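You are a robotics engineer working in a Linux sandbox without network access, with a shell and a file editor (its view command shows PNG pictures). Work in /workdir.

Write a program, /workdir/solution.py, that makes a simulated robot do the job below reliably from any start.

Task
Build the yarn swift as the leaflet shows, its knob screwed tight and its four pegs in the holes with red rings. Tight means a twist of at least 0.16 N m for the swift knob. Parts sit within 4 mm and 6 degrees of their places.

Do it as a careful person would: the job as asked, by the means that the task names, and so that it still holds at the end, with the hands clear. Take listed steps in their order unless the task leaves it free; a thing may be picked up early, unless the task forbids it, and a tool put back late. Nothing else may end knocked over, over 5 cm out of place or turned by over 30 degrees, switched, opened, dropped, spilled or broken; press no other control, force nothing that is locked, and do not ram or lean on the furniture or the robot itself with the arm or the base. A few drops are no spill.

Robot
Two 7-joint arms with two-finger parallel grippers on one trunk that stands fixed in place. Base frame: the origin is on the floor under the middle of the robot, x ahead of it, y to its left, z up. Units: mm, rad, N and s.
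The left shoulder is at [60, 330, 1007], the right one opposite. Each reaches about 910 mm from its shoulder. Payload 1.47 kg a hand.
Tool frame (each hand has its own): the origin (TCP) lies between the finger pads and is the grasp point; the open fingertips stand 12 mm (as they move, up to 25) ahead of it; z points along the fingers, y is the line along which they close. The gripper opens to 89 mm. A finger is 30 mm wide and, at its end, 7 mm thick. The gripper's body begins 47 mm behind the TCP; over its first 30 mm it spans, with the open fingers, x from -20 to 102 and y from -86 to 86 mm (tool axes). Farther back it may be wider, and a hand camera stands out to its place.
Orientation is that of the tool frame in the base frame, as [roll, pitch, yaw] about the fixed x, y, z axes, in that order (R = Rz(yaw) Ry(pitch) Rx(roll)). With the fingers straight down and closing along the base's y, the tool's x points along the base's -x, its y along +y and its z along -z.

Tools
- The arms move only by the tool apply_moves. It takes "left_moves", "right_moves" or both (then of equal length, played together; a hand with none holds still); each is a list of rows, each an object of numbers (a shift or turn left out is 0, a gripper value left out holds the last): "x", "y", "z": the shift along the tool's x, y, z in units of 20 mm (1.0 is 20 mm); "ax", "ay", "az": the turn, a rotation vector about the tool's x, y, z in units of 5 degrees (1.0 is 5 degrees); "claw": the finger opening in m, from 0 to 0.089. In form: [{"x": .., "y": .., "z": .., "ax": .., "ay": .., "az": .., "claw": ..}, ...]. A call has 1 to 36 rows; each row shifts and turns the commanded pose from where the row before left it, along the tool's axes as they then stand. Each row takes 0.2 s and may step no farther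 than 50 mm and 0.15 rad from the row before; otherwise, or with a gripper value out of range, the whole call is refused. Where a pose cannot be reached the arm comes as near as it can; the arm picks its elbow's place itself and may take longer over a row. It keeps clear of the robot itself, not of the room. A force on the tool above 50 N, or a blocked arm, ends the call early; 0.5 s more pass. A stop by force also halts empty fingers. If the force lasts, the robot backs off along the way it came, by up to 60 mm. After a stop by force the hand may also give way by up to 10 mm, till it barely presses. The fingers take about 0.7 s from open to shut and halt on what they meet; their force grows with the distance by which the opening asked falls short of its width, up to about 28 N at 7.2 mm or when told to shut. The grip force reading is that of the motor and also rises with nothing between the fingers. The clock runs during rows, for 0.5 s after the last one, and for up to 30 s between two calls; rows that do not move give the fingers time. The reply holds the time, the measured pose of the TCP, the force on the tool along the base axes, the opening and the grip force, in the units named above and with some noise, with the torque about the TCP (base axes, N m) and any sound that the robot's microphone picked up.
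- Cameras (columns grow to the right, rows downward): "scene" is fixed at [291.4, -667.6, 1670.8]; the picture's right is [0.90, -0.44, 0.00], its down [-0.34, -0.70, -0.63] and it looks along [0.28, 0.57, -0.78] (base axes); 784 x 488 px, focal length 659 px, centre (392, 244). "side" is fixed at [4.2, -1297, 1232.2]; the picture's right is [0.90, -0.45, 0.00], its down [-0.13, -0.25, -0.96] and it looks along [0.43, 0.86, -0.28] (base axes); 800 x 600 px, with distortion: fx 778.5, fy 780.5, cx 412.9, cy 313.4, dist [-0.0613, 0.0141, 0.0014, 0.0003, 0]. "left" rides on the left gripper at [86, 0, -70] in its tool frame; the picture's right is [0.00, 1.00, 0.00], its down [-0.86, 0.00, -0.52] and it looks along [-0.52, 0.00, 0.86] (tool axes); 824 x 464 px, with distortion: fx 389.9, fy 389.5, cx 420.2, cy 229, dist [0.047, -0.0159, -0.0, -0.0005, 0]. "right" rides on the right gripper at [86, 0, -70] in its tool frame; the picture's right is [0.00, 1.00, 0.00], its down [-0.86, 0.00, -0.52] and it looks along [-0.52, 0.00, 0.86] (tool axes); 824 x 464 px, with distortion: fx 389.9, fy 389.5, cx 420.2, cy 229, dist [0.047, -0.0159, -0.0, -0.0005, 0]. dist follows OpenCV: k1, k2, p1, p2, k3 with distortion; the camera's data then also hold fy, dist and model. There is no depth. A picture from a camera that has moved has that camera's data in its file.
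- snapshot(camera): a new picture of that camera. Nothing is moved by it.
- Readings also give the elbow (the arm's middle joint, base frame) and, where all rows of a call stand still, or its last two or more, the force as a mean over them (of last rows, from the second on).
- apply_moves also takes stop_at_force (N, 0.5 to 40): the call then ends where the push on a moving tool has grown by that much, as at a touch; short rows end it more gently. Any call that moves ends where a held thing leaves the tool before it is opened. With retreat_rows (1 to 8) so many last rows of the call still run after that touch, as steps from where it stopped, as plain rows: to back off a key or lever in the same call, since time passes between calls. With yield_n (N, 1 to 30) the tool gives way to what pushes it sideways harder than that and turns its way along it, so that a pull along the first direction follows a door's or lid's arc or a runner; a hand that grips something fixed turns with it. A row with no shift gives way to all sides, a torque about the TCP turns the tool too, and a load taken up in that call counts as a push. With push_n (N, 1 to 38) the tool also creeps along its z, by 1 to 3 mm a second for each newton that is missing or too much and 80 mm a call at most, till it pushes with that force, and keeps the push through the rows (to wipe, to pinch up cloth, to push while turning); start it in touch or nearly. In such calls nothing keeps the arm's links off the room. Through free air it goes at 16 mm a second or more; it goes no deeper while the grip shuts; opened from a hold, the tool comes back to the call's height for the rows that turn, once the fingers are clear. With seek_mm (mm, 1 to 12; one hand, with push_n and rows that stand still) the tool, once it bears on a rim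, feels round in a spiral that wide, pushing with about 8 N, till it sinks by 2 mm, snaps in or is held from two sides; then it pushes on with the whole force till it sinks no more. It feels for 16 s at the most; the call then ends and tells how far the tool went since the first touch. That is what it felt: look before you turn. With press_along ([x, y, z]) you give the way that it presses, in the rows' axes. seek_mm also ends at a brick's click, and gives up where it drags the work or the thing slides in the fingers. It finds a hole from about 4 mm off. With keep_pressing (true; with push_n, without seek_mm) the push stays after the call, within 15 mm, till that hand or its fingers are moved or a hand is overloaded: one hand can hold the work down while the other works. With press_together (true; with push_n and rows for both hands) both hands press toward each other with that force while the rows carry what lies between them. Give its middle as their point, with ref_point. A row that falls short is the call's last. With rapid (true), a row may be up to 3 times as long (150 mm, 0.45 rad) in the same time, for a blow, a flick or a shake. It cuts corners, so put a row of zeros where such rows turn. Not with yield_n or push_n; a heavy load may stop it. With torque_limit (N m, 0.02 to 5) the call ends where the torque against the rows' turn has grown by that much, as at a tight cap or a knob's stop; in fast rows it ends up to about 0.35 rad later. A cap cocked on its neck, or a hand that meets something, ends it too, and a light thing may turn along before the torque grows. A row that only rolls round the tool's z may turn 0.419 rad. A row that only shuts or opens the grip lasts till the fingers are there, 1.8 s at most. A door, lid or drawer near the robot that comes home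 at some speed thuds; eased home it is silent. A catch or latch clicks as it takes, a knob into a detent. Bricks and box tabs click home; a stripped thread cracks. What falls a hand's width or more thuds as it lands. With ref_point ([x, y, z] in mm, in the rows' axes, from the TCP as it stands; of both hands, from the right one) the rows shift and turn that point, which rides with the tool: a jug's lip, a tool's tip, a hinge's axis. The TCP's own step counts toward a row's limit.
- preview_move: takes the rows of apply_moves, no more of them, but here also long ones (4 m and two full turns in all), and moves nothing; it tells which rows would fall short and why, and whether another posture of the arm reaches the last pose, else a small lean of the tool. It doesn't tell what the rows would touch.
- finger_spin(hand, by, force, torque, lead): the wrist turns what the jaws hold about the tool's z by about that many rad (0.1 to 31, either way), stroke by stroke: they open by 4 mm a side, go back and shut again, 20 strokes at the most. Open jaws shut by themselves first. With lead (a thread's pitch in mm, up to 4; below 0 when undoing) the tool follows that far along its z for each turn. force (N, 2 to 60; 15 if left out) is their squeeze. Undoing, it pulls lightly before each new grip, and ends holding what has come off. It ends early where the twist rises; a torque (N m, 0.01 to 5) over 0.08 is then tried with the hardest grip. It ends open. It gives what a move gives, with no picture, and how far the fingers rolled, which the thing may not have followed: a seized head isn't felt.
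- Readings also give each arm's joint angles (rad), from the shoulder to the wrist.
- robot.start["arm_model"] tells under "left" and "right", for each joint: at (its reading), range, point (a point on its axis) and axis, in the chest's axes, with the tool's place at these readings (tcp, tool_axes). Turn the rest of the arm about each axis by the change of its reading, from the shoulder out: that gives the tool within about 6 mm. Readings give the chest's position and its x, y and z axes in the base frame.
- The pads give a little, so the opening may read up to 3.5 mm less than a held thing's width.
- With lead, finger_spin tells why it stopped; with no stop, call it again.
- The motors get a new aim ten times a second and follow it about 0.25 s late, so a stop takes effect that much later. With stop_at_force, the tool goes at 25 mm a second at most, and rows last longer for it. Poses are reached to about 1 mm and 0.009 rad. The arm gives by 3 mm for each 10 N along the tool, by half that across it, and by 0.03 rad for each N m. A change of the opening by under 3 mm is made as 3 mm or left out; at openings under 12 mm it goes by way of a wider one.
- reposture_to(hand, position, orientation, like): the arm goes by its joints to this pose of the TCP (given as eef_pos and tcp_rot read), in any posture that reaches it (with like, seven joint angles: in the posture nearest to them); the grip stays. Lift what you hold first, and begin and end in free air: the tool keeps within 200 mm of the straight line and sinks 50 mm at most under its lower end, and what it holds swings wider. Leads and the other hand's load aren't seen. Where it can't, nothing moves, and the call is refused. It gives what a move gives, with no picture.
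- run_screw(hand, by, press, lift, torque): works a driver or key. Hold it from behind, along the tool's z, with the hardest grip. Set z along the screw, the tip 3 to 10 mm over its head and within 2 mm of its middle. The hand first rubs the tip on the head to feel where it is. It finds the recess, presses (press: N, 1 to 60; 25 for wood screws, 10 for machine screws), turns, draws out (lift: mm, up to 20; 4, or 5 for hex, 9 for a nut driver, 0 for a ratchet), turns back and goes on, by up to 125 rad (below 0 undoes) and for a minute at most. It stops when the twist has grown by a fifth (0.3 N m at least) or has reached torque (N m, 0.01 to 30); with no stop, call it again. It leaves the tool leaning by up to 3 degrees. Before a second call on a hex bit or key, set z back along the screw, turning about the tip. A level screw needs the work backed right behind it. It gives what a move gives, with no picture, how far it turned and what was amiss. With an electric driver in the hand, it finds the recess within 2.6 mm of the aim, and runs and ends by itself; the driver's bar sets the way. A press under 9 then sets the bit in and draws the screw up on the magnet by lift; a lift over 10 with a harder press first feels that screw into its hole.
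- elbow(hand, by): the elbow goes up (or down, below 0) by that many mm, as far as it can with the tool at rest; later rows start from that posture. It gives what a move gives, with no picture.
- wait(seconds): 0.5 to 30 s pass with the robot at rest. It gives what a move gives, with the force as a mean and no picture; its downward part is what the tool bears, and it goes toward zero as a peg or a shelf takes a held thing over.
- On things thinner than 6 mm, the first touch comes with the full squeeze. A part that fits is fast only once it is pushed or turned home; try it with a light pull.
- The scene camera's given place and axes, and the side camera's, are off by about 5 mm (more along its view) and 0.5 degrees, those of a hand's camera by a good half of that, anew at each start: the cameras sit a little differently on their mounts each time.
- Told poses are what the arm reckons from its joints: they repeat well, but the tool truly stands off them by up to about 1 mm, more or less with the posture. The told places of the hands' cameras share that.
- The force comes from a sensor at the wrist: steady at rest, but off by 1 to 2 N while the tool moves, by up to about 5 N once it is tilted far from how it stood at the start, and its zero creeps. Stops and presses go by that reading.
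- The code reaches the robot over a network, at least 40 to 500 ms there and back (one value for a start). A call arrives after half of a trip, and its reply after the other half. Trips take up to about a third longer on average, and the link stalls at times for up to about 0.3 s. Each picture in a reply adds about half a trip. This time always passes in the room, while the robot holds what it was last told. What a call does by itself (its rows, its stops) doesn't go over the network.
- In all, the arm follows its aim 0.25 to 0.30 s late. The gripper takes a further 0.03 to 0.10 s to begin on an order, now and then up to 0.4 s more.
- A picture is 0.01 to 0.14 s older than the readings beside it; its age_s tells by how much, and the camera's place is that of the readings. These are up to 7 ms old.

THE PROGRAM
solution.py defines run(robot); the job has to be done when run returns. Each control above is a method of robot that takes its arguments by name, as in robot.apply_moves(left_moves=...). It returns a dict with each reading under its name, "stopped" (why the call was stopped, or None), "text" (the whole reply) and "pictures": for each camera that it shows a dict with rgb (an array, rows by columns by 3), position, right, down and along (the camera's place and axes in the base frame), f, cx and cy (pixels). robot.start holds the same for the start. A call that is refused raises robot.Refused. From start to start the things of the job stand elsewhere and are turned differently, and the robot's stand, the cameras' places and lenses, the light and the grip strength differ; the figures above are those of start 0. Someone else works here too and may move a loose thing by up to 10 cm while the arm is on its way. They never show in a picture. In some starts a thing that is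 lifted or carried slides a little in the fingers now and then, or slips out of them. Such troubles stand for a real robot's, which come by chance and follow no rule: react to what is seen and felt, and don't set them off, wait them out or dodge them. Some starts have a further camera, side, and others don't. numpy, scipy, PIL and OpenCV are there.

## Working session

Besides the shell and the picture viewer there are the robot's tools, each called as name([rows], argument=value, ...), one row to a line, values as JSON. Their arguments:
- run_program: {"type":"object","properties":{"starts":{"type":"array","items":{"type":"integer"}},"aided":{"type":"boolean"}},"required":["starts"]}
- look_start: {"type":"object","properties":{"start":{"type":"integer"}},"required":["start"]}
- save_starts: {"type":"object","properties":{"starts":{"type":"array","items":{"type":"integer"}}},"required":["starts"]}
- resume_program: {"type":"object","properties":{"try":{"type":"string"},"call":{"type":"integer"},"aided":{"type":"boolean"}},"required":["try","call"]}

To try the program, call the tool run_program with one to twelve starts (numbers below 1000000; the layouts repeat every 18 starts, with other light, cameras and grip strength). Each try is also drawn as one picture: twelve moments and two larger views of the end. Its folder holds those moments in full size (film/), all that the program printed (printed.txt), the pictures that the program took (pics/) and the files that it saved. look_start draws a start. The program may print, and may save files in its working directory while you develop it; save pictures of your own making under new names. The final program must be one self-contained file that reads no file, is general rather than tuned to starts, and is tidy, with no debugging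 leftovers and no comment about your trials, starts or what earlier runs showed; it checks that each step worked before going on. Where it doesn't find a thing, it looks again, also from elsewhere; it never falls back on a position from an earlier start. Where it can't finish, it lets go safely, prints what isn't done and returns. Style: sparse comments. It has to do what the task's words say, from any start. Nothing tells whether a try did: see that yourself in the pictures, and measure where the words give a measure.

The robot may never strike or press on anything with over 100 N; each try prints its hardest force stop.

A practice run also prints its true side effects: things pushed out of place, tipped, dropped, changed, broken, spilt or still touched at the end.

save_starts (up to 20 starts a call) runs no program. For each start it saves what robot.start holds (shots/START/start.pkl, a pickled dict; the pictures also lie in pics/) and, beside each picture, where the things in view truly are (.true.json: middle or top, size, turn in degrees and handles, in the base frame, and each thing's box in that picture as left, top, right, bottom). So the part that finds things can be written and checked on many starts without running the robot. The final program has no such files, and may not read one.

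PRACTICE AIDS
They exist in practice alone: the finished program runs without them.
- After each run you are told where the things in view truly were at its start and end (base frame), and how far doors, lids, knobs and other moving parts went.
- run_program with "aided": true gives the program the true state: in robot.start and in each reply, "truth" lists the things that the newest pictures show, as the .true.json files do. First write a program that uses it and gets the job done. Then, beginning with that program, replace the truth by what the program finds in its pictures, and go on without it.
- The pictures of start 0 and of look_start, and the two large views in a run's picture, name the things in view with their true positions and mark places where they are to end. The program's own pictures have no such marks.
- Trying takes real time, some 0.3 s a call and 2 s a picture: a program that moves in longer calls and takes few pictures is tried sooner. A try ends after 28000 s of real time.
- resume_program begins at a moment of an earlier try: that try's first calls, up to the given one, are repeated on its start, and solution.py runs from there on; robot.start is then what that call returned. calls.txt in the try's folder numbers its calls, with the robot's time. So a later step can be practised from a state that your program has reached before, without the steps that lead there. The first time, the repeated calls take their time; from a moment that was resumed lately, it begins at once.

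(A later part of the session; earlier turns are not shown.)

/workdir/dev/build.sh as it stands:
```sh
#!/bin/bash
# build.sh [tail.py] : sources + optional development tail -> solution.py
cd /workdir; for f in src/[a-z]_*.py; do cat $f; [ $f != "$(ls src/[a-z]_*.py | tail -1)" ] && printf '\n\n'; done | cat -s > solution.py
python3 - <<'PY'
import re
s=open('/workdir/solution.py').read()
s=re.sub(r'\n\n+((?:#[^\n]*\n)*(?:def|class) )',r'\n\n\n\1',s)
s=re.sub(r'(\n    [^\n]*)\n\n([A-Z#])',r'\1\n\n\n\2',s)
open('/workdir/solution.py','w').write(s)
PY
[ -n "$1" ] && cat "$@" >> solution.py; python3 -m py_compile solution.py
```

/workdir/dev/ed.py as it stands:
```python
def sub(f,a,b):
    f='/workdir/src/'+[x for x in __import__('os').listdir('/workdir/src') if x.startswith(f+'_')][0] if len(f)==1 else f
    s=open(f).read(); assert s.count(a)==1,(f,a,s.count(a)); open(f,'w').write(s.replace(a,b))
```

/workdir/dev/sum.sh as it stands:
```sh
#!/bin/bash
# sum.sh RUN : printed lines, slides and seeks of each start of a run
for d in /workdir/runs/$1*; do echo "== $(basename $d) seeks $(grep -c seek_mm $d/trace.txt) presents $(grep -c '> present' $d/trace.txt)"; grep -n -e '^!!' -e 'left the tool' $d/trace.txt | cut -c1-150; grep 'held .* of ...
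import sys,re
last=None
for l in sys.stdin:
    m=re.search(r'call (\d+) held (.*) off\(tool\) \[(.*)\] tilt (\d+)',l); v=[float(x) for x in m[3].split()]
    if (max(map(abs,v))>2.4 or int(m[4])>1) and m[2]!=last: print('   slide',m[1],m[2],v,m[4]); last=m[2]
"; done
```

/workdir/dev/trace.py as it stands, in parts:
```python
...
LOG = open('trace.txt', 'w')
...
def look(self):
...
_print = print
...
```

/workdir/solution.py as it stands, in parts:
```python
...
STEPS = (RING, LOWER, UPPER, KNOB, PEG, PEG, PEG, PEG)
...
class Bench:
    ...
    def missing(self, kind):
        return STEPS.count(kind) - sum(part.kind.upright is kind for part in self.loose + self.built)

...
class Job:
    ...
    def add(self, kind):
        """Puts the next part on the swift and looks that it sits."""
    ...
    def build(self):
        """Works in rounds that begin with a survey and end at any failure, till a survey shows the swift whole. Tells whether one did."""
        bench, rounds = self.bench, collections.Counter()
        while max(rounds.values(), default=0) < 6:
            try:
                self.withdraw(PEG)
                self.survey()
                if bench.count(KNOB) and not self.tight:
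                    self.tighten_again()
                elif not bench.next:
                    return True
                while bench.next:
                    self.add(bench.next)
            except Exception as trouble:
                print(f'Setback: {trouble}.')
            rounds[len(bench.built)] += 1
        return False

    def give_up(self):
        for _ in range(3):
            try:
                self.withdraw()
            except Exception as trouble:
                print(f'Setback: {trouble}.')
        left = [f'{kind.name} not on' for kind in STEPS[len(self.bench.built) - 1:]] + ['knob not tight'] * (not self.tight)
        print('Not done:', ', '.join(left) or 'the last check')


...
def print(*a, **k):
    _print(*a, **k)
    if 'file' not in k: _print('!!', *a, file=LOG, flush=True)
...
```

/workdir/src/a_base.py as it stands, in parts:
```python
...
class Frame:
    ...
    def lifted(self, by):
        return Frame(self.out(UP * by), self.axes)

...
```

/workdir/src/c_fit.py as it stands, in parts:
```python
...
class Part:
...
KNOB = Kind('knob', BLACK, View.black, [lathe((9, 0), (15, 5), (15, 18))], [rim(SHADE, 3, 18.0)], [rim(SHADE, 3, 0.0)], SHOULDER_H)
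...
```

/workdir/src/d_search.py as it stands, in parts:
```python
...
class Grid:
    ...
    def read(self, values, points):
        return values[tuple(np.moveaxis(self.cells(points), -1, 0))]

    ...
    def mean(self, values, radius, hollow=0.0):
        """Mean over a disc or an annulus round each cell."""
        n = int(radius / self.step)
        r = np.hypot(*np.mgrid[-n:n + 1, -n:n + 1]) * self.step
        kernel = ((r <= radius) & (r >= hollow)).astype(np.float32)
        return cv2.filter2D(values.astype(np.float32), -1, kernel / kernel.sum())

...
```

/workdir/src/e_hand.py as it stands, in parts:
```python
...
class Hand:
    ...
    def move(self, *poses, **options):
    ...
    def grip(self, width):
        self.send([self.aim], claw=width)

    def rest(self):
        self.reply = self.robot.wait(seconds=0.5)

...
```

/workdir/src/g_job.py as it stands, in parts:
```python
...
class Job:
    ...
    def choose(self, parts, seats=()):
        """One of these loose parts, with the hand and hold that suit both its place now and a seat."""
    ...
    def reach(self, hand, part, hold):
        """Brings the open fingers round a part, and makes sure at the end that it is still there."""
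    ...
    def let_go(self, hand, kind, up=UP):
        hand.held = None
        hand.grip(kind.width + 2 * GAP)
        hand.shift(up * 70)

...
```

run_program(starts=[100,101,102,103,104,105,106,107,108,109,110,111], aided=true)

```text
start 100: the program ran to its end; ended at 737 s after 327 calls; force stops 0; side effects: none; picture: runs/048_start100/film.png
truly, at the start (base frame, mm): swift base middle [674.0, -105.0, 758.0], turned 133.0 degrees; bearing ring middle [494.0, -62.0, 728.0], turned 142.0 degrees; lower swift arm middle [597.0, 143.0, 730.0], turned -3.0 degrees; upper swift arm middle [619.0, -400.0, 730.0], turned -9.0 degrees; swift peg middle [533.0, 53.0, 783.0], turned -74.0 degrees; swift peg middle [595.0, 70.0, 783.0], turned -74.0 degrees; swift peg middle [605.0, -281.0, 783.0], turned -84.0 degrees; swift peg middle [668.0, -274.0, 783.0], turned -84.0 degrees; swift knob middle [487.0, -202.0, 729.0], turned 165.0 degrees; peg block middle [564.0, 62.0, 732.0], turned -74.0 degrees; peg block middle [637.0, -278.0, 732.0], turned -84.0 degrees
truly, at the end (base frame, mm): swift base middle [674.0, -106.0, 758.0], turned 133.0 degrees; bearing ring middle [674.0, -106.0, 758.0], turned 142.0 degrees; lower swift arm middle [674.0, -106.0, 776.0], turned -43.0 degrees; upper swift arm middle [674.0, -106.0, 776.0], turned 47.0 degrees; swift peg middle [755.0, -20.0, 825.0], turned -17.0 degrees; swift peg middle [760.0, -186.0, 825.0], turned -144.0 degrees; swift peg middle [589.0, -25.0, 825.0], turned -28.0 degrees; swift peg middle [594.0, -191.0, 825.0], turned -77.0 degrees; swift knob middle [674.0, -106.0, 796.0], turned 170.0 degrees; braiding stand top middle [530.0, -555.0, 743.0], turned -90.0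 degrees; rest block middle [530.0, -555.0, 727.0], turned -90.0 degrees; braiding stand leg middle [680.0, -521.0, 821.0], turned -90.0 degrees; braiding stand leg middle [680.0, -589.0, 821.0], turned -90.0 degrees; braiding stand leg middle [740.0, -521.0, 821.0], turned -90.0 degrees; large counterweight middle [465.0, -730.0, 726.0], turned -90.0 degrees; braiding stand leg middle [740.0, -589.0, 821.0], turned -90.0 degrees
The swift is built, its knob is tight and its four pegs are in the red-ringed holes.

start 101: the program ran to its end; ended at 847 s after 366 calls; force stops 0; side effects: none; picture: runs/048_start101/film.png
truly, at the start (base frame, mm): swift base middle [548.0, -60.0, 758.0], turned -87.0 degrees; bearing ring middle [583.0, 198.0, 728.0], turned -33.0 degrees; lower swift arm middle [661.0, 18.0, 730.0], turned 89.0 degrees; upper swift arm middle [554.0, -301.0, 730.0], turned -169.0 degrees; swift peg middle [470.0, 90.0, 783.0], turned -74.0 degrees; swift peg middle [532.0, 108.0, 783.0], turned -74.0 degrees; swift peg middle [547.0, -205.0, 783.0], turned -91.0 degrees; swift peg middle [611.0, -206.0, 783.0], turned -91.0 degrees; swift knob middle [389.0, 59.0, 729.0], turned 27.0 degrees; peg block middle [579.0, -205.0, 732.0], turned -91.0 degrees; braiding stand leg middle [630.0, -471.0, 821.0], turned -90.0 degrees; peg block middle [501.0, 99.0, 732.0], turned -74.0 degrees; braiding stand leg middle [690.0, -471.0, 821.0], turned -90.0 degrees; braiding stand top middle [480.0, -505.0, 743.0], turned -90.0 degrees; braiding stand leg middle [630.0, -539.0, 821.0], turned -90.0 degrees; rest block middle [480.0, -505.0, 727.0], turned -90.0 degrees
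truly, at the end (base frame, mm): swift base middle [547.0, -58.0, 758.0], turned -87.0 degrees; bearing ring middle [547.0, -59.0, 758.0], turned -84.0 degrees; lower swift arm middle [546.0, -59.0, 776.0], turned 161.0 degrees; upper swift arm middle [546.0, -59.0, 776.0], turned -110.0 degrees; swift peg middle [586.0, 52.0, 825.0], turned -76.0 degrees; swift peg middle [436.0, -20.0, 825.0], turned -52.0 degrees; swift peg middle [657.0, -97.0, 825.0], turned -52.0 degrees; swift peg middle [507.0, -168.0, 825.0], turned -77.0 degrees; swift knob middle [547.0, -58.0, 796.0], turned 33.0 degrees; braiding stand top middle [480.0, -505.0, 743.0], turned -90.0 degrees; braiding stand leg middle [630.0, -471.0, 821.0], turned -90.0 degrees; braiding stand leg middle [630.0, -539.0, 821.0], turned -90.0 degrees; rest block middle [480.0, -505.0, 727.0], turned -90.0 degrees; braiding stand leg middle [690.0, -471.0, 821.0], turned -90.0 degrees; braiding stand leg middle [690.0, -539.0, 821.0], turned -90.0 degrees; large counterweight middle [415.0, -680.0, 726.0], turned -90.0 degrees
The swift is built, its knob is tight and its four pegs are in the red-ringed holes.

start 102: the program ran to its end; ended at 768 s after 337 calls; force stops 0; side effects: none; picture: runs/048_start102/film.png
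truly, at the start (base frame, mm): swift base middle [569.0, -80.0, 758.0], turned -75.0 degrees; bearing ring middle [401.0, -205.0, 728.0], turned -160.0 degrees; lower swift arm middle [535.0, 157.0, 730.0], turned -3.0 degrees; upper swift arm middle [577.0, -333.0, 730.0], turned 175.0 degrees; swift peg middle [617.0, 65.0, 783.0], turned -100.0 degrees; swift peg middle [680.0, 54.0, 783.0], turned -100.0 degrees; swift peg middle [522.0, -229.0, 783.0], turned -103.0 degrees; swift peg middle [584.0, -243.0, 783.0], turned -103.0 degrees; swift knob middle [430.0, 68.0, 729.0], turned 34.0 degrees; braiding stand leg middle [630.0, -521.0, 821.0], turned -90.0 degrees; peg block middle [553.0, -236.0, 732.0], turned -103.0 degrees; braiding stand leg middle [690.0, -521.0, 821.0], turned -90.0 degrees; peg block middle [648.0, 59.0, 732.0], turned -100.0 degrees; braiding stand leg middle [630.0, -589.0, 821.0], turned -90.0 degrees; braiding stand leg middle [690.0, -589.0, 821.0], turned -90.0 degrees; braiding stand top middle [480.0, -555.0, 743.0], turned -90.0 degrees
truly, at the end (base frame, mm): swift base middle [569.0, -78.0, 758.0], turned -82.0 degrees; bearing ring middle [568.0, -78.0, 758.0], turned -147.0 degrees; lower swift arm middle [568.0, -78.0, 776.0], turned -64.0 degrees; upper swift arm middle [568.0, -78.0, 776.0], turned -154.0 degrees; swift peg middle [517.0, 27.0, 825.0], turned -95.0 degrees; swift peg middle [463.0, -130.0, 825.0], turned -95.0 degrees; swift peg middle [620.0, -183.0, 825.0], turned -97.0 degrees; swift peg middle [673.0, -27.0, 825.0], turned 3.0 degrees; swift knob middle [569.0, -78.0, 796.0], turned 25.0 degrees; braiding stand top middle [480.0, -555.0, 743.0], turned -90.0 degrees; braiding stand leg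 middle [630.0, -521.0, 821.0], turned -90.0 degrees; rest block middle [480.0, -555.0, 727.0], turned -90.0 degrees; braiding stand leg middle [630.0, -589.0, 821.0], turned -90.0 degrees; braiding stand leg middle [690.0, -521.0, 821.0], turned -90.0 degrees; braiding stand leg middle [690.0, -589.0, 821.0], turned -90.0 degrees; large counterweight middle [415.0, -730.0, 726.0], turned -90.0 degrees
The swift is built, its knob is tight and its four pegs are in the red-ringed holes.

start 103: the program ran to its end; ended at 797 s after 385 calls; force stops 0; side effects: none; picture: runs/048_start103/film.png
truly, at the start (base frame, mm): swift base middle [570.0, 32.0, 758.0], turned -74.0 degrees; bearing ring middle [706.0, 91.0, 728.0], turned -126.0 degrees; lower swift arm middle [603.0, 293.0, 730.0], turned 0.0 degrees; upper swift arm middle [562.0, -235.0, 730.0], turned -179.0 degrees; swift peg middle [567.0, 221.0, 783.0], turned -113.0 degrees; swift peg middle [626.0, 197.0, 783.0], turned -113.0 degrees; swift peg middle [638.0, -111.0, 783.0], turned -92.0 degrees; swift peg middle [702.0, -113.0, 783.0], turned -92.0 degrees; swift knob middle [559.0, -107.0, 729.0], turned -2.0 degrees; peg block middle [596.0, 209.0, 732.0], turned -113.0 degrees; peg block middle [670.0, -112.0, 732.0], turned -92.0 degrees; braiding stand leg middle [680.0, -371.0, 821.0], turned -90.0 degrees; braiding stand top middle [530.0, -405.0, 743.0], turned -90.0 degrees; rest block middle [530.0, -405.0, 727.0], turned -90.0 degrees; braiding stand leg middle [740.0, -371.0, 821.0], turned -90.0 degrees; braiding stand leg middle [680.0, -439.0, 821.0], turned -90.0 degrees
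truly, at the end (base frame, mm): swift base middle [568.0, 35.0, 758.0], turned -73.0 degrees; bearing ring middle [567.0, 34.0, 758.0], turned -134.0 degrees; lower swift arm middle [568.0, 35.0, 776.0], turned -47.0 degrees; upper swift arm middle [568.0, 35.0, 776.0], turned -136.0 degrees; swift peg middle [652.0, 116.0, 825.0], turned -136.0 degrees; swift peg middle [487.0, 120.0, 825.0], turned -126.0 degrees; swift peg middle [484.0, -46.0, 825.0], turned -102.0 degrees; swift peg middle [648.0, -50.0, 825.0], turned -42.0 degrees; swift knob middle [568.0, 35.0, 796.0], turned 99.0 degrees; braiding stand top middle [530.0, -405.0, 743.0], turned -90.0 degrees; large counterweight middle [465.0, -580.0, 726.0], turned -90.0 degrees; rest block middle [530.0, -405.0, 727.0], turned -90.0 degrees; braiding stand leg middle [680.0, -439.0, 821.0], turned -90.0 degrees; braiding stand leg middle [680.0, -371.0, 821.0], turned -90.0 degrees; braiding stand leg middle [740.0, -439.0, 821.0], turned -90.0 degrees; braiding stand base middle [630.0, -625.0, 747.0], turned -90.0 degrees
Setback: the upper arm has slipped out of the fingers.
The swift is built, its knob is tight and its four pegs are in the red-ringed holes.

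start 104: the program ran to its end; ended at 757 s after 339 calls; force stops 0; side effects: none; picture: runs/048_start104/film.png
truly, at the start (base frame, mm): swift base middle [616.0, -87.0, 758.0], turned 70.0 degrees; bearing ring middle [487.0, -279.0, 728.0], turned -13.0 degrees; lower swift arm middle [633.0, 162.0, 730.0], turned -6.0 degrees; upper swift arm middle [592.0, -362.0, 730.0], turned -171.0 degrees; swift peg middle [660.0, 65.0, 783.0], turned -93.0 degrees; swift peg middle [724.0, 62.0, 783.0], turned -93.0 degrees; swift peg middle [616.0, -257.0, 783.0], turned -90.0 degrees; swift peg middle [680.0, -257.0, 783.0], turned -90.0 degrees; swift knob middle [473.0, -75.0, 729.0], turned -140.0 degrees; peg block middle [648.0, -257.0, 732.0], turned -90.0 degrees; peg block middle [692.0, 63.0, 732.0], turned -93.0 degrees
truly, at the end (base frame, mm): swift base middle [616.0, -87.0, 758.0], turned 70.0 degrees; bearing ring middle [616.0, -87.0, 758.0], turned 48.0 degrees; lower swift arm middle [616.0, -87.0, 776.0], turned -50.0 degrees; upper swift arm middle [616.0, -87.0, 776.0], turned -141.0 degrees; swift peg middle [541.0, 3.0, 825.0], turned -107.0 degrees; swift peg middle [706.0, -13.0, 825.0], turned -52.0 degrees; swift peg middle [690.0, -178.0, 825.0], turned -81.0 degrees; swift peg middle [525.0, -162.0, 825.0], turned -34.0 degrees; swift knob middle [616.0, -87.0, 796.0], turned -147.0 degrees; braiding stand top middle [530.0, -555.0, 743.0], turned -90.0 degrees; rest block middle [530.0, -555.0, 727.0], turned -90.0 degrees; braiding stand leg middle [680.0, -521.0, 821.0], turned -90.0 degrees; braiding stand leg middle [680.0, -589.0, 821.0], turned -90.0 degrees; braiding stand leg middle [740.0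, -521.0, 821.0], turned -90.0 degrees; large counterweight middle [465.0, -730.0, 726.0], turned -90.0 degrees; braiding stand leg middle [740.0, -589.0, 821.0], turned -90.0 degrees
The swift is built, its knob is tight and its four pegs are in the red-ringed holes.

start 105: the program ran to its end; ended at 783 s after 319 calls; force stops 0; side effects: none; picture: runs/048_start105/film.png
truly, at the start (base frame, mm): swift base middle [554.0, -72.0, 758.0], turned 10.0 degrees; bearing ring middle [437.0, -267.0, 728.0], turned 168.0 degrees; lower swift arm middle [561.0, 207.0, 730.0], turned -4.0 degrees; upper swift arm middle [569.0, -357.0, 730.0], turned -169.0 degrees; swift peg middle [631.0, 93.0, 783.0], turned -80.0 degrees; swift peg middle [694.0, 104.0, 783.0], turned -80.0 degrees; swift peg middle [536.0, -241.0, 783.0], turned -76.0 degrees; swift peg middle [599.0, -226.0, 783.0], turned -76.0 degrees; swift knob middle [401.0, 17.0, 729.0], turned 53.0 degrees; braiding stand leg middle [630.0, -471.0, 821.0], turned -90.0 degrees; peg block middle [568.0, -233.0, 732.0], turned -76.0 degrees; braiding stand leg middle [690.0, -471.0, 821.0], turned -90.0 degrees; braiding stand leg middle [630.0, -539.0, 821.0], turned -90.0 degrees; braiding stand leg middle [690.0, -539.0, 821.0], turned -90.0 degrees; leaflet middle [856.0, -181.0, 853.0], turned -91.0 degrees; leg block middle [660.0, -505.0, 733.0], turned -90.0 degrees
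truly, at the end (base frame, mm): swift base middle [554.0, -72.0, 758.0], turned 6.0 degrees; bearing ring middle [554.0, -72.0, 758.0], turned 125.0 degrees; lower swift arm middle [554.0, -72.0, 776.0], turned -51.0 degrees; upper swift arm middle [554.0, -72.0, 776.0], turned -142.0 degrees; swift peg middle [461.0, -144.0, 825.0], turned -107.0 degrees; swift peg middle [481.0, 19.0, 825.0], turned -86.0 degrees; swift peg middle [647.0, -1.0, 825.0], turned -40.0 degrees; swift peg middle [626.0, -164.0, 825.0], turned -72.0 degrees; swift knob middle [554.0, -72.0, 796.0], turned 50.0 degrees; braiding stand top middle [480.0, -505.0, 743.0], turned -90.0 degrees; braiding stand leg middle [630.0, -471.0, 821.0], turned -90.0 degrees; braiding stand leg middle [630.0, -539.0, 821.0], turned -90.0 degrees; rest block middle [480.0, -505.0, 727.0], turned -90.0 degrees; braiding stand leg middle [690.0, -471.0, 821.0], turned -90.0 degrees; braiding stand leg middle [690.0, -539.0, 821.0], turned -90.0 degrees; large counterweight middle [415.0, -680.0, 726.0], turned -90.0 degrees
The swift is built, its knob is tight and its four pegs are in the red-ringed holes.

start 106: the program ran to its end; ended at 854 s after 339 calls; force stops 0; side effects: none; picture: runs/048_start106/film.png
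truly, at the start (base frame, mm): swift base middle [683.0, -1.0, 758.0], turned -80.0 degrees; bearing ring middle [524.0, 52.0, 728.0], turned -162.0 degrees; lower swift arm middle [648.0, 243.0, 730.0], turned 1.0 degrees; upper swift arm middle [646.0, -290.0, 730.0], turned 2.0 degrees; swift peg middle [584.0, 169.0, 783.0], turned -113.0 degrees; swift peg middle [643.0, 144.0, 783.0], turned -113.0 degrees; swift peg middle [680.0, -174.0, 783.0], turned -93.0 degrees; swift peg middle [743.0, -177.0, 783.0], turned -93.0 degrees; swift knob middle [503.0, -154.0, 729.0], turned -45.0 degrees; peg block middle [613.0, 157.0, 732.0], turned -113.0 degrees; peg block middle [712.0, -176.0, 732.0], turned -93.0 degrees
truly, at the end (base frame, mm): swift base middle [683.0, 1.0, 758.0], turned -81.0 degrees; bearing ring middle [683.0, 1.0, 758.0], turned -164.0 degrees; lower swift arm middle [683.0, 1.0, 776.0], turned 58.0 degrees; upper swift arm middle [683.0, 1.0, 776.0], turned -32.0 degrees; swift peg middle [744.0, 101.0, 825.0], turned -115.0 degrees; swift peg middle [584.0, 62.0, 825.0], turned -133.0 degrees; swift peg middle [622.0, -99.0, 825.0], turned -88.0 degrees; swift peg middle [783.0, -60.0, 825.0], turned -82.0 degrees; swift knob middle [683.0, 1.0, 796.0], turned -37.0 degrees; braiding stand top middle [580.0, -455.0, 743.0], turned -90.0 degrees; rest block middle [580.0, -455.0, 727.0], turned -90.0 degrees; large counterweight middle [515.0, -630.0, 726.0], turned -90.0 degrees; braiding stand leg middle [730.0, -489.0, 821.0], turned -90.0 degrees; braiding stand leg middle [730.0, -421.0, 821.0], turned -90.0 degrees; braiding stand leg middle [790.0, -489.0, 821.0], turned -90.0 degrees
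The swift is built, its knob is tight and its four pegs are in the red-ringed holes.

start 107: the program ran to its end; ended at 791 s after 374 calls; force stops 0; side effects: none; picture: runs/048_start107/film.png
truly, at the start (base frame, mm): swift base middle [419.0, -134.0, 758.0], turned 79.0 degrees; bearing ring middle [519.0, 0.0, 728.0], turned 80.0 degrees; lower swift arm middle [544.0, 148.0, 730.0], turned 6.0 degrees; upper swift arm middle [540.0, -334.0, 730.0], turned -3.0 degrees; swift peg middle [610.0, 62.0, 783.0], turned -94.0 degrees; swift peg middle [674.0, 57.0, 783.0], turned -94.0 degrees; swift peg middle [620.0, -271.0, 783.0], turned -86.0 degrees; swift peg middle [684.0, -266.0, 783.0], turned -86.0 degrees; swift knob middle [640.0, -431.0, 729.0], turned -120.0 degrees; braiding stand leg middle [630.0, -521.0, 821.0], turned -90.0 degrees; braiding stand top middle [480.0, -555.0, 743.0], turned -90.0 degrees; rest block middle [480.0, -555.0, 727.0], turned -90.0 degrees; peg block middle [652.0, -268.0, 732.0], turned -86.0 degrees; peg block middle [642.0, 59.0, 732.0], turned -94.0 degrees; braiding stand leg middle [690.0, -521.0, 821.0], turned -90.0 degrees; braiding stand leg middle [630.0, -589.0, 821.0], turned -90.0 degrees
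truly, at the end (base frame, mm): swift base middle [419.0, -134.0, 758.0], turned 78.0 degrees; bearing ring middle [419.0, -134.0, 758.0], turned 59.0 degrees; lower swift arm middle [419.0, -134.0, 776.0], turned -42.0 degrees; upper swift arm middle [419.0, -134.0, 776.0], turned 48.0 degrees; swift peg middle [341.0, -221.0, 825.0], turned -142.0 degrees; swift peg middle [496.0, -47.0, 825.0], turned -123.0 degrees; swift peg middle [332.0, -56.0, 825.0], turned -52.0 degrees; swift peg middle [506.0, -212.0, 825.0], turned -77.0 degrees; swift knob middle [419.0, -134.0, 796.0], turned -107.0 degrees; braiding stand top middle [480.0, -555.0, 743.0], turned -90.0 degrees; braiding stand leg middle [630.0, -521.0, 821.0], turned -90.0 degrees; rest block middle [480.0, -555.0, 727.0], turned -90.0 degrees; braiding stand leg middle [630.0, -589.0, 821.0], turned -90.0 degrees; braiding stand leg middle [690.0, -521.0, 821.0], turned -90.0 degrees; braiding stand leg middle [690.0, -589.0, 821.0], turned -90.0 degrees; large counterweight middle [415.0, -730.0, 726.0], turned -90.0 degrees
The swift is built, its knob is tight and its four pegs are in the red-ringed holes.

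start 108: the program ran to its end; ended at 726 s after 331 calls; force stops 0; side effects: none; picture: runs/048_start108/film.png
truly, at the start (base frame, mm): swift base middle [671.0, -42.0, 758.0], turned -115.0 degrees; bearing ring middle [459.0, -164.0, 728.0], turned 111.0 degrees; lower swift arm middle [602.0, 215.0, 730.0], turned -2.0 degrees; upper swift arm middle [631.0, -356.0, 730.0], turned -7.0 degrees; swift peg middle [649.0, 114.0, 783.0], turned -73.0 degrees; swift peg middle [711.0, 133.0, 783.0], turned -73.0 degrees; swift peg middle [642.0, -233.0, 783.0], turned -72.0 degrees; swift peg middle [703.0, -213.0, 783.0], turned -72.0 degrees; swift knob middle [539.0, -22.0, 729.0], turned 76.0 degrees; peg block middle [672.0, -223.0, 732.0], turned -72.0 degrees; peg block middle [680.0, 123.0, 732.0], turned -73.0 degrees; braiding stand leg middle [680.0, -471.0, 821.0], turned -90.0 degrees; braiding stand top middle [530.0, -505.0, 743.0], turned -90.0 degrees; rest block middle [530.0, -505.0, 727.0], turned -90.0 degrees
truly, at the end (base frame, mm): swift base middle [670.0, -42.0, 758.0], turned -119.0 degrees; bearing ring middle [670.0, -42.0, 758.0], turned 117.0 degrees; lower swift arm middle [670.0, -42.0, 776.0], turned -54.0 degrees; upper swift arm middle [671.0, -42.0, 776.0], turned 37.0 degrees; swift peg middle [601.0, 53.0, 825.0], turned -97.0 degrees; swift peg middle [764.0, 28.0, 825.0], turned -75.0 degrees; swift peg middle [577.0, -111.0, 825.0], turned -65.0 degrees; swift peg middle [740.0, -136.0, 825.0], turned -42.0 degrees; swift knob middle [670.0, -42.0, 796.0], turned 75.0 degrees; braiding stand top middle [530.0, -505.0, 743.0], turned -90.0 degrees; rest block middle [530.0, -505.0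, 727.0], turned -90.0 degrees; braiding stand leg middle [680.0, -471.0, 821.0], turned -90.0 degrees; braiding stand leg middle [680.0, -539.0, 821.0], turned -90.0 degrees; large counterweight middle [465.0, -680.0, 726.0], turned -90.0 degrees; braiding stand leg middle [740.0, -471.0, 821.0], turned -90.0 degrees; braiding stand leg middle [740.0, -539.0, 821.0], turned -90.0 degrees
The swift is built, its knob is tight and its four pegs are in the red-ringed holes.

start 109: the program ran to its end; ended at 777 s after 345 calls; force stops 0; side effects: none; picture: runs/048_start109/film.png
truly, at the start (base frame, mm): swift base middle [543.0, -128.0, 758.0], turned -10.0 degrees; bearing ring middle [343.0, -21.0, 728.0], turned -171.0 degrees; lower swift arm middle [472.0, 112.0, 730.0], turned 2.0 degrees; upper swift arm middle [538.0, -397.0, 730.0], turned -180.0 degrees; swift peg middle [441.0, 13.0, 783.0], turned -74.0 degrees; swift peg middle [502.0, 31.0, 783.0], turned -74.0 degrees; swift peg middle [465.0, -289.0, 783.0], turned -86.0 degrees; swift peg middle [528.0, -285.0, 783.0], turned -86.0 degrees; swift knob middle [361.0, -319.0, 729.0], turned 53.0 degrees; peg block middle [496.0, -287.0, 732.0], turned -86.0 degrees; peg block middle [471.0, 22.0, 732.0], turned -74.0 degrees; braiding stand leg middle [580.0, -571.0, 821.0], turned -90.0 degrees; braiding stand leg middle [640.0, -571.0, 821.0], turned -90.0 degrees; braiding stand top middle [430.0, -605.0, 743.0], turned -90.0 degrees; braiding stand leg middle [580.0, -639.0, 821.0], turned -90.0 degrees; rest block middle [430.0, -605.0, 727.0], turned -90.0 degrees
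truly, at the end (base frame, mm): swift base middle [543.0, -127.0, 758.0], turned -13.0 degrees; bearing ring middle [543.0, -127.0, 758.0], turned -165.0 degrees; lower swift arm middle [543.0, -128.0, 776.0], turned -47.0 degrees; upper swift arm middle [543.0, -128.0, 776.0], turned -138.0 degrees; swift peg middle [622.0, -214.0, 825.0], turned -59.0 degrees; swift peg middle [464.0, -42.0, 825.0], turned -151.0 degrees; swift peg middle [630.0, -50.0, 825.0], turned -13.0 degrees; swift peg middle [456.0, -206.0, 825.0], turned -115.0 degrees; swift knob middle [543.0, -127.0, 796.0], turned 84.0 degrees; braiding stand leg middle [580.0, -571.0, 821.0], turned -90.0 degrees; braiding stand top middle [430.0, -605.0, 743.0], turned -90.0 degrees; braiding stand leg middle [580.0, -639.0, 821.0], turned -90.0 degrees; braiding stand leg middle [640.0, -571.0, 821.0], turned -90.0 degrees; rest block middle [430.0, -605.0, 727.0], turned -90.0 degrees; braiding stand leg middle [640.0, -639.0, 821.0], turned -90.0 degrees; peg block middle [496.0, -287.0, 732.0], turned -86.0 degrees
The swift is built, its knob is tight and its four pegs are in the red-ringed holes.

start 110: the program ran to its end; ended at 792 s after 335 calls; force stops 0; side effects: none; picture: runs/048_start110/film.png
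truly, at the start (base frame, mm): swift base middle [633.0, -35.0, 758.0], turned 91.0 degrees; bearing ring middle [409.0, -25.0, 728.0], turned -122.0 degrees; lower swift arm middle [529.0, 255.0, 730.0], turned 3.0 degrees; upper swift arm middle [630.0, -305.0, 730.0], turned 2.0 degrees; swift peg middle [440.0, 56.0, 783.0], turned -67.0 degrees; swift peg middle [499.0, 82.0, 783.0], turned -67.0 degrees; swift peg middle [566.0, -152.0, 783.0], turned -92.0 degrees; swift peg middle [630.0, -154.0, 783.0], turned -92.0 degrees; swift knob middle [435.0, -146.0, 729.0], turned -111.0 degrees; peg block middle [470.0, 69.0, 732.0], turned -67.0 degrees; peg block middle [598.0, -153.0, 732.0], turned -92.0 degrees; braiding stand leg middle [630.0, -421.0, 821.0], turned -90.0 degrees; braiding stand top middle [480.0, -455.0, 743.0], turned -90.0 degrees; braiding stand leg middle [690.0, -421.0, 821.0], turned -90.0 degrees; rest block middle [480.0, -455.0, 727.0], turned -90.0 degrees; braiding stand leg middle [630.0, -489.0, 821.0], turned -90.0 degrees
truly, at the end (base frame, mm): swift base middle [633.0, -35.0, 758.0], turned 90.0 degrees; bearing ring middle [633.0, -35.0, 758.0], turned -92.0 degrees; lower swift arm middle [632.0, -35.0, 776.0], turned -56.0 degrees; upper swift arm middle [632.0, -36.0, 776.0], turned 34.0 degrees; swift peg middle [698.0, -132.0, 825.0], turned -52.0 degrees; swift peg middle [729.0, 30.0, 825.0], turned -73.0 degrees; swift peg middle [536.0, -101.0, 825.0], turned -89.0 degrees; swift peg middle [567.0, 61.0, 825.0], turned -79.0 degrees; swift knob middle [633.0, -35.0, 796.0], turned -116.0 degrees; braiding stand top middle [480.0, -455.0, 743.0], turned -90.0 degrees; braiding stand leg middle [630.0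, -489.0, 821.0], turned -90.0 degrees; braiding stand leg middle [630.0, -421.0, 821.0], turned -90.0 degrees; rest block middle [480.0, -455.0, 727.0], turned -90.0 degrees; large counterweight middle [415.0, -630.0, 726.0], turned -90.0 degrees; braiding stand leg middle [690.0, -489.0, 821.0], turned -90.0 degrees; braiding stand leg middle [690.0, -421.0, 821.0], turned -90.0 degrees
The swift is built, its knob is tight and its four pegs are in the red-ringed holes.

start 111: the program ran to its end; ended at 735 s after 333 calls; force stops 0; side effects: none; picture: runs/048_start111/film.png
truly, at the start (base frame, mm): swift base middle [558.0, -45.0, 758.0], turned 10.0 degrees; bearing ring middle [386.0, -39.0, 728.0], turned -164.0 degrees; lower swift arm middle [526.0, 206.0, 730.0], turned -3.0 degrees; upper swift arm middle [556.0, -350.0, 730.0], turned -3.0 degrees; swift peg middle [636.0, 93.0, 783.0], turned -62.0 degrees; swift peg middle [692.0, 124.0, 783.0], turned -62.0 degrees; swift peg middle [511.0, -197.0, 783.0], turned -71.0 degrees; swift peg middle [571.0, -176.0, 783.0], turned -71.0 degrees; swift knob middle [445.0, 89.0, 729.0], turned 102.0 degrees; peg block middle [541.0, -187.0, 732.0], turned -71.0 degrees; peg block middle [664.0, 108.0, 732.0], turned -62.0 degrees; braiding stand leg middle [630.0, -471.0, 821.0], turned -90.0 degrees; braiding stand top middle [480.0, -505.0, 743.0], turned -90.0 degrees; rest block middle [480.0, -505.0, 727.0], turned -90.0 degrees; braiding stand leg middle [690.0, -471.0, 821.0], turned -90.0 degrees; braiding stand leg middle [630.0, -539.0, 821.0], turned -90.0 degrees
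truly, at the end (base frame, mm): swift base middle [557.0, -44.0, 758.0], turned 6.0 degrees; bearing ring middle [557.0, -44.0, 758.0], turned 160.0 degrees; lower swift arm middle [557.0, -44.0, 776.0], turned -68.0 degrees; upper swift arm middle [557.0, -44.0, 776.0], turned 23.0 degrees; swift peg middle [449.0, -90.0, 825.0], turned -102.0 degrees; swift peg middle [512.0, 64.0, 825.0], turned -70.0 degrees; swift peg middle [601.0, -152.0, 825.0], turned -56.0 degrees; swift peg middle [664.0, 2.0, 825.0], turned -78.0 degrees; swift knob middle [557.0, -44.0, 796.0], turned 117.0 degrees; braiding stand top middle [480.0, -505.0, 743.0], turned -90.0 degrees; braiding stand leg middle [630.0, -471.0, 821.0], turned -90.0 degrees; braiding stand leg middle [630.0, -539.0, 821.0], turned -90.0 degrees; rest block middle [480.0, -505.0, 727.0], turned -90.0 degrees; braiding stand leg middle [690.0, -471.0, 821.0], turned -90.0 degrees; braiding stand leg middle [690.0, -539.0, 821.0], turned -90.0 degrees; large counterweight middle [415.0, -680.0, 726.0], turned -90.0 degrees
The swift is built, its knob is tight and its four pegs are in the red-ringed holes.
```

```bash
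cd /workdir && dev/sum.sh 048 | grep -v 'is built'; cat > dev/x15.py <<'E'

# ---- development: measure the twist that the finished knob holds ----
_run3 = run
def run(robot):
    _run3(robot)
    global LOG
    part, hand, hold, _ = JOB.choose([Part(KNOB, JOB.bench.swift.lifted(KNOB.seat))])
    JOB.reach(hand, part, hold)
    hand.grip(0); hand.rest()
    zero = hand.read('wrist_torque')[2]
    def note(step):
        hand.look(); T = {t['name']: t['yaw'] for t in JOB.robot.truth}
        tq = []
        for _ in range(3): hand.rest(); tq.append(hand.read('wrist_torque')[2])
        rows.append((step, round(float(np.mean(tq) - zero), 3), T.get('swift knob'), T.get('swift base')))
        return abs(np.mean(tq) - zero)
    for sign in (-1, 1):
        rows = []; note(0)
        for k in range(1, 16):
            pose = hand.pose + [0, 0, 0, sign * 0.7, 0, 0]
            hand.move(pose, pose, pose)
            if note(round(k * sign * 0.7, 1)) > 0.3: break
        _print('tighter' if sign < 0 else 'looser', rows)
        hand.grip(44); hand.grip(0); hand.rest(); zero = hand.read('wrist_torque')[2]
    JOB.let_go(hand, KNOB)
E
dev/build.sh dev/trace.py dev/x15.py
```

```text
== 048_start100 seeks 1 presents 8
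   slide 124 upper swift arm [1.3, 0.3, 4.7] 4
== 048_start101 seeks 1 presents 10
   slide 253 swift peg [0.8, 0.4, 3.1] 0
== 048_start102 seeks 0 presents 8
== 048_start103 seeks 1 presents 8
258:  #124 224s r [ 525.4 -235.3  779.6] F [-0.1  0.1 -0. ] op 0.0  row 8 (right hand): the held thing left the tool 
259:!! Setback: the upper arm has slipped out of the fingers.
== 048_start104 seeks 1 presents 8
== 048_start105 seeks 1 presents 8
   slide 125 upper swift arm [0.1, -0.1, 2.5] 0
== 048_start106 seeks 1 presents 8
   slide 146 swift knob [-1.0, 0.1, 1.8] 2
== 048_start107 seeks 1 presents 10
== 048_start108 seeks 0 presents 8
   slide 100 lower swift arm [-0.6, -0.6, 7.7] 4
   slide 125 upper swift arm [-0.1, -0.2, 5.0] 3
== 048_start109 seeks 1 presents 8
   slide 97 lower swift arm [-2.2, 0.1, 5.8] 3
== 048_start110 seeks 1 presents 8
== 048_start111 seeks 0 presents 8
   slide 96 lower swift arm [0.2, 0.4, 4.3] 2
```

run_program(starts=[102,104], aided=true)

```text
start 102: the program ran to its end; ended at 992 s after 543 calls; force stops 0; side effects: none; picture: runs/049_start102/film.png
truly, at the start (base frame, mm): swift base middle [569.0, -80.0, 758.0], turned -75.0 degrees; bearing ring middle [401.0, -205.0, 728.0], turned -160.0 degrees; lower swift arm middle [535.0, 157.0, 730.0], turned -3.0 degrees; upper swift arm middle [577.0, -333.0, 730.0], turned 175.0 degrees; swift peg middle [617.0, 65.0, 783.0], turned -100.0 degrees; swift peg middle [680.0, 54.0, 783.0], turned -100.0 degrees; swift peg middle [522.0, -229.0, 783.0], turned -103.0 degrees; swift peg middle [584.0, -243.0, 783.0], turned -103.0 degrees; swift knob middle [430.0, 68.0, 729.0], turned 34.0 degrees; braiding stand leg middle [630.0, -521.0, 821.0],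 turned -90.0 degrees; peg block middle [553.0, -236.0, 732.0], turned -103.0 degrees; braiding stand leg middle [690.0, -521.0, 821.0], turned -90.0 degrees; peg block middle [648.0, 59.0, 732.0], turned -100.0 degrees; braiding stand leg middle [630.0, -589.0, 821.0], turned -90.0 degrees; braiding stand leg middle [690.0, -589.0, 821.0], turned -90.0 degrees; braiding stand top middle [480.0, -555.0, 743.0], turned -90.0 degrees
truly, at the end (base frame, mm): swift base middle [569.0, -78.0, 758.0], turned -74.0 degrees; bearing ring middle [569.0, -78.0, 758.0], turned -139.0 degrees; lower swift arm middle [569.0, -78.0, 776.0], turned -63.0 degrees; upper swift arm middle [569.0, -78.0, 776.0], turned -153.0 degrees; swift peg middle [517.0, 26.0, 825.0], turned -98.0 degrees; swift peg middle [465.0, -131.0, 825.0], turned -120.0 degrees; swift peg middle [621.0, -183.0, 825.0], turned -96.0 degrees; swift peg middle [674.0, -26.0, 825.0], turned 3.0 degrees; swift knob middle [569.0, -78.0, 796.0], turned 49.0 degrees; peg block middle [648.0, 60.0, 732.0], turned -100.0 degrees; peg block middle [553.0, -236.0, 732.0], turned -103.0 degrees; leaflet middle [864.0, -55.0, 853.0], turned -92.0 degrees; braiding stand top middle [480.0, -555.0, 743.0], turned -90.0 degrees; braiding stand leg middle [630.0, -521.0, 821.0], turned -90.0 degrees; rest block middle [480.0, -555.0, 727.0], turned -90.0 degrees; braiding stand leg middle [630.0, -589.0, 821.0], turned -90.0 degrees
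The swift is built, its knob is tight and its four pegs are in the red-ringed holes.
tighter [(0, -0.003, 41.0, -75.0), (-0.7, 0.067, 41.0, -75.0), (-1.4, -0.03, 41.0, -75.0), (-2.1, -0.03, 41.0, -75.0), (-2.8, -0.087, 41.0, -75.0), (-3.5, -0.057, 41.0, -75.0), (-4.2, -0.077, 41.0, -75.0), (-4.9, -0.13, 41.0, -75.0), (-5.6, 0.017, 41.0, -75.0), (-6.3, -0.043, 41.0, -75.0), (-7.0, -0.053, 41.0, -75.0), (-7.7, 0.05, 41.0, -75.0), (-8.4, 0.003, 41.0, -75.0), (-9.1, 0.053, 41.0, -75.0), (-9.8, 0.197, 41.0, -75.0), (-10.5, 0.17, 41.0, -75.0)]
looser [(0, 0.007, 41.0, -75.0), (0.7, -0.173, 41.0, -75.0), (1.4, -0.207, 41.0, -75.0), (2.1, -0.22, 42.0, -75.0), (2.8, -0.233, 42.0, -75.0), (3.5, -0.237, 43.0, -75.0), (4.2, -0.227, 44.0, -75.0), (4.9, -0.22, 44.0, -75.0), (5.6, -0.227, 45.0, -75.0), (6.3, -0.237, 45.0, -75.0), (7.0, -0.217, 46.0, -75.0), (7.7, -0.2, 47.0, -74.0), (8.4, -0.197, 47.0, -74.0), (9.1, -0.187, 48.0, -74.0), (9.8, -0.173, 49.0, -74.0), (10.5, -0.18, 49.0, -74.0)]

start 104: the program ran to its end; ended at 997 s after 543 calls; force stops 0; side effects: none; picture: runs/049_start104/film.png
truly, at the start (base frame, mm): swift base middle [616.0, -87.0, 758.0], turned 70.0 degrees; bearing ring middle [487.0, -279.0, 728.0], turned -13.0 degrees; lower swift arm middle [633.0, 162.0, 730.0], turned -6.0 degrees; upper swift arm middle [592.0, -362.0, 730.0], turned -171.0 degrees; swift peg middle [660.0, 65.0, 783.0], turned -93.0 degrees; swift peg middle [724.0, 62.0, 783.0], turned -93.0 degrees; swift peg middle [616.0, -257.0, 783.0], turned -90.0 degrees; swift peg middle [680.0, -257.0, 783.0], turned -90.0 degrees; swift knob middle [473.0, -75.0, 729.0], turned -140.0 degrees; peg block middle [648.0, -257.0, 732.0], turned -90.0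 degrees; peg block middle [692.0, 63.0, 732.0], turned -93.0 degrees
truly, at the end (base frame, mm): swift base middle [612.0, -88.0, 758.0], turned 69.0 degrees; bearing ring middle [612.0, -89.0, 758.0], turned -43.0 degrees; lower swift arm middle [613.0, -89.0, 776.0], turned -49.0 degrees; upper swift arm middle [613.0, -89.0, 776.0], turned -139.0 degrees; swift peg middle [535.0, -1.0, 825.0], turned -105.0 degrees; swift peg middle [701.0, -11.0, 825.0], turned -72.0 degrees; swift peg middle [690.0, -177.0, 825.0], turned -80.0 degrees; swift peg middle [525.0, -166.0, 825.0], turned -37.0 degrees; swift knob middle [612.0, -88.0, 796.0], turned -148.0 degrees; peg block middle [692.0, 64.0, 732.0], turned -93.0 degrees; peg block middle [648.0, -257.0, 732.0], turned -90.0 degrees; leaflet middle [904.0, -195.0, 853.0], turned -95.0 degrees; braiding stand leg middle [680.0, -521.0, 821.0], turned -90.0 degrees
The swift is built, its knob is tight and its four pegs are in the red-ringed holes.
tighter [(0, 0.01, -145.0, 70.0), (-0.7, 0.23, -145.0, 70.0), (-1.4, 0.257, -146.0, 69.0), (-2.1, 0.25, -146.0, 69.0), (-2.8, 0.26, -147.0, 69.0), (-3.5, 0.247, -148.0, 69.0), (-4.2, 0.253, -148.0, 69.0), (-4.9, 0.277, -149.0, 69.0), (-5.6, 0.157, -149.0, 69.0), (-6.3, 0.173, -149.0, 69.0), (-7.0, 0.107, -149.0, 69.0), (-7.7, 0.14, -149.0, 69.0), (-8.4, 0.213, -149.0, 69.0), (-9.1, 0.1, -149.0, 69.0), (-9.8, 0.083, -149.0, 69.0), (-10.5, 0.193, -149.0, 69.0)]
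looser [(0, 0.0, -149.0, 69.0), (0.7, -0.18, -149.0, 69.0), (1.4, -0.09, -148.0, 69.0), (2.1, -0.093, -148.0, 69.0), (2.8, -0.093, -148.0, 69.0), (3.5, -0.15, -148.0, 69.0), (4.2, -0.103, -148.0, 69.0), (4.9, 0.013, -148.0, 69.0), (5.6, -0.023, -148.0, 69.0), (6.3, -0.023, -148.0, 69.0), (7.0, -0.103, -148.0, 69.0), (7.7, -0.063, -148.0, 69.0), (8.4, -0.023, -148.0, 69.0), (9.1, -0.08, -148.0, 69.0), (9.8, -0.033, -148.0, 69.0), (10.5, -0.01, -148.0, 69.0)]
```

```bash
cd /workdir && python3 - <<'E'
exec(open('dev/ed.py').read())
sub('g','''        left = [f'{kind.name} not on' for kind in STEPS[len(self.bench.built) - 1:]] + ['knob not tight'] * (not self.tight)
        print('Not done:', ', '.join(left) or 'the last check')
''','''        missing = collections.Counter(kind.name for kind in STEPS[len(self.bench.built) - 1:])
        left = [f'putting on {count} x {name}' for name, count in missing.items()] + ['tightening the knob'] * (not self.tight)
        print(f"Not done: {', '.join(left) or 'the last check'}.")
''')
sub('g','default=0) < 6:','default=0) < 8:')
E
dev/build.sh; python3 - <<'E'
import ast,re,collections
s=open('/workdir/solution.py').read(); t=ast.parse(s)
defs=set()
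for n in ast.walk(t):
    if isinstance(n,(ast.FunctionDef,ast.ClassDef)): defs.add(n.name)
    if isinstance(n,ast.Name) and isinstance(n.ctx,ast.Store): defs.add(n.id)
    if isinstance(n,ast.Attribute) and isinstance(n.ctx,ast.Store): defs.add(n.attr)
    if isinstance(n,ast.alias): defs.add(n.asname or n.name)
    if isinstance(n,ast.arg): defs.add(n.arg)
used={n.id for n in ast.walk(t) if isinstance(n,ast.Name) and isinstance(n.ctx,ast.Load)}|{n.attr for n in ast.walk(t) if isinstance(n,ast.Attribute) and isinstance(n.ctx,ast.Load)}
print('unused',defs-used)
for f in ast.walk(t):
    if isinstance(f,ast.FunctionDef):
        st={n.id for n in ast.walk(f) if isinstance(n,ast.Name) and isinstance(n.ctx,ast.Store)}|{a.arg for a in f.args.args}
        ld={n.id for n in ast.walk(f) if isinstance(n,ast.Name) and isinstance(n.ctx,ast.Load)}
        u=st-ld-{'_','self'}
        if u: print(f.name,u)
L=s.split('\n'); print(len(L),collections.Counter(min(len(l)//10*10,160) for l in L if len(l)>=110))
print([l.strip() for l in L if re.search(r'open\(|truth|pickle|#',l)])
E
```

```text
unused {'_', 'run'}
1399 Counter({110: 52, 120: 34, 130: 30, 140: 9, 150: 1})
["# Sizes of the parts in mm. The swift's arms are called bars here, to tell them from the robot's.", '# Mixes of warmth, greenness and lightness in which a material stands out from what lies round it.', '# How freely a fit may shift (mm) and turn (degrees) a part, along and about its own axes.', '# An outline is a colour, points, and at each point the outward and the tangent direction.', '# A small round part looks much the same in every lay, so a fallen one has to match better than an upright one.']
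```

```bash
cd /workdir && awk 'length>131{print FILENAME":"FNR": "length": "$0}' src/*.py
```

```text
src/c_fit.py:38: 138:     share, k = np.modf(np.interp(np.linspace(0, spans.sum(), 2 * count + 1)[1::2], np.r_[0, np.cumsum(spans)], np.arange(len(spans) + 1)))
src/c_fit.py:112: 133: BASE = Kind('base', WALNUT, None, [lathe((71.3, 3), (BASE_R, 16.5), (50, BASE_H)), lathe((5, BASE_H), (5, SHOULDER_H), (3, STUD_H))])
src/c_fit.py:117: 137: PEG = Kind('peg', WALNUT, View.walnut, [lathe((8, TENON_H), (8, 50), (8, 86), (6, 90)), lathe((6, 90), (9.5, 97), (9.5, 101), (5, 106))],
src/c_fit.py:121: 152:     RING: [RING, Fallen(RING, 0, 60), Fallen(RING, 0, 90, 180)], KNOB: [KNOB, Fallen(KNOB, 0, 90), Fallen(KNOB, 0, 180, 10)], PEG: [Fallen(PEG, 0, 90)]}
src/c_fit.py:125: 132:     """Moves a frame till the outlines lie on edges in the views. Also gives how many points were met, and how many were in view."""
src/c_fit.py:159: 144:     """The parts near these guesses, the best first. Some view must show the least share of the outlines, and all together the overall share."""
src/c_fit.py:183: 133:     """Whether what is in view agrees with the part being just here. A bar that is shifted along itself differs only in its marks."""
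src/d_search.py:21: 134:         if 2.5 < gap / size < 7 and np.linalg.norm((green + blue) / 2 - red) < 0.12 * gap and max(a, b, size) < 1.6 * min(a, b, size):
src/d_search.py:52: 135:     """The coloured rings of a bar that the view shows well: each one's place along the bar, and the ray to it in the camera's axes."""
src/d_search.py:64: 136:     """Sets the cameras' mounts so that all views agree on the bars at about this height. Gives their true height, if enough is seen."""
src/d_search.py:129: 138:         """The middle, heading and pitch of the two stretches that are most like this long part in colour and size, by a random search."""
src/d_search.py:138: 136:             tries = np.c_[self.points[i, j] + np.outer(z + 2 * self.step * layer, UP), random.uniform([0, -20], [180, 20], (len(i), 2))]
src/e_hand.py:4: 149:     return [np.array(list(itertools.product((-18, 18), side * (opening / 2 + np.array([-2, thick])), fingertips(opening) + np.array([front, back]))))
src/e_hand.py:28: 136:     """One arm. A pose is x, y, z of the TCP, then heading, tilt and lean in degrees. A held part's frame is given in the tool frame."""
src/e_hand.py:130: 134:         """Goes down by this much unless something bears the tool, and tells whether it does. A stop that does not recur was noise."""
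src/e_hand.py:150: 143:             self.reply = self.robot.reposture_to(hand=self.side, position=frame.origin.tolist(), like=[-ahead, 0, 0, 2, 0, 1, heading - ahead],
src/f_bench.py:21: 143:     """What stands where on the table. The frames of built parts are given in the swift's frame; tried lists the grasps of the present step."""
src/f_bench.py:58: 143:         return found is not None and apart(found.origin, frame.origin) < 4 and abs(frame.into(found.origin)[2]) < (10 if kind is KNOB else 4.5)
src/f_bench.py:61: 132:         """Finds the swift anew: by its base, or by a bar, if possible the one that points along arm. Tells whether it was found."""
src/f_bench.py:77: 135:                 self.swift = Frame.level(at(frame.origin, self.z), yaw + (wrap(frame.yaw - yaw - arm, 180 / len(bars)) if bars else 0))
src/f_bench.py:82: 133:         """Finds what is on the swift, the loose parts and whatever else is in the way. Tells whether all parts are accounted for."""
src/f_bench.py:170: 132:         beyond = (self.grid.points[..., 0] > self.swift.origin[0]) & (np.abs(self.grid.points[..., 1] - self.swift.origin[1]) < 400)
src/f_bench.py:230: 138:         cost += (turns / 90) ** 2 + 20 * ramp(turns, 120, 150) + np.abs(poses[:, 4]) / 8 + ramp(apart(poses, hand.shoulder), 380, 250) * 6
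src/g_job.py:110: 141:         """Settles on the turn of the cross that keeps it farthest from the loose pegs, the knob and the leaflet, with its holes in reach."""
src/g_job.py:117: 141:             return 600 / (option.gap(tall) + 4) + sum(self.ease(planner, PEG, arm.carry(Frame([RED, 0, PEG.seat]))) for arm in option.arms())
src/g_job.py:131: 144:             sweeps = (itertools.takewhile(lambda turn: bench.turned(turn).gap(tall) >= least, range(step, 11 * step, step)) for step in (5, -5))
src/g_job.py:157: 141:         picks = [[planner.best(hand, kind, part.frame, hold) for hand, hold in ways] for part in parts for planner in [Planner(bench, part)]]
src/g_job.py:229: 139:         options = [option for option in options if abs((option[1].out(option[2].origin) - giver.tool.origin) @ giver.tool.axes[:, 0]) > 40]
src/g_job.py:231: 138:         _, frame, hold = min(options, key=lambda option: option[0] + min(planner.best(taker, kind, seat, option[2])[0] for seat in seats))
src/g_job.py:238: 133:         """Brings the held part well over its seat, and gives the tool's frame for this height as the camera sees both from there."""
src/g_job.py:374: 138:         """Works in rounds that begin with a survey and end at any failure, till a survey shows the swift whole. Tells whether one did."""
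```

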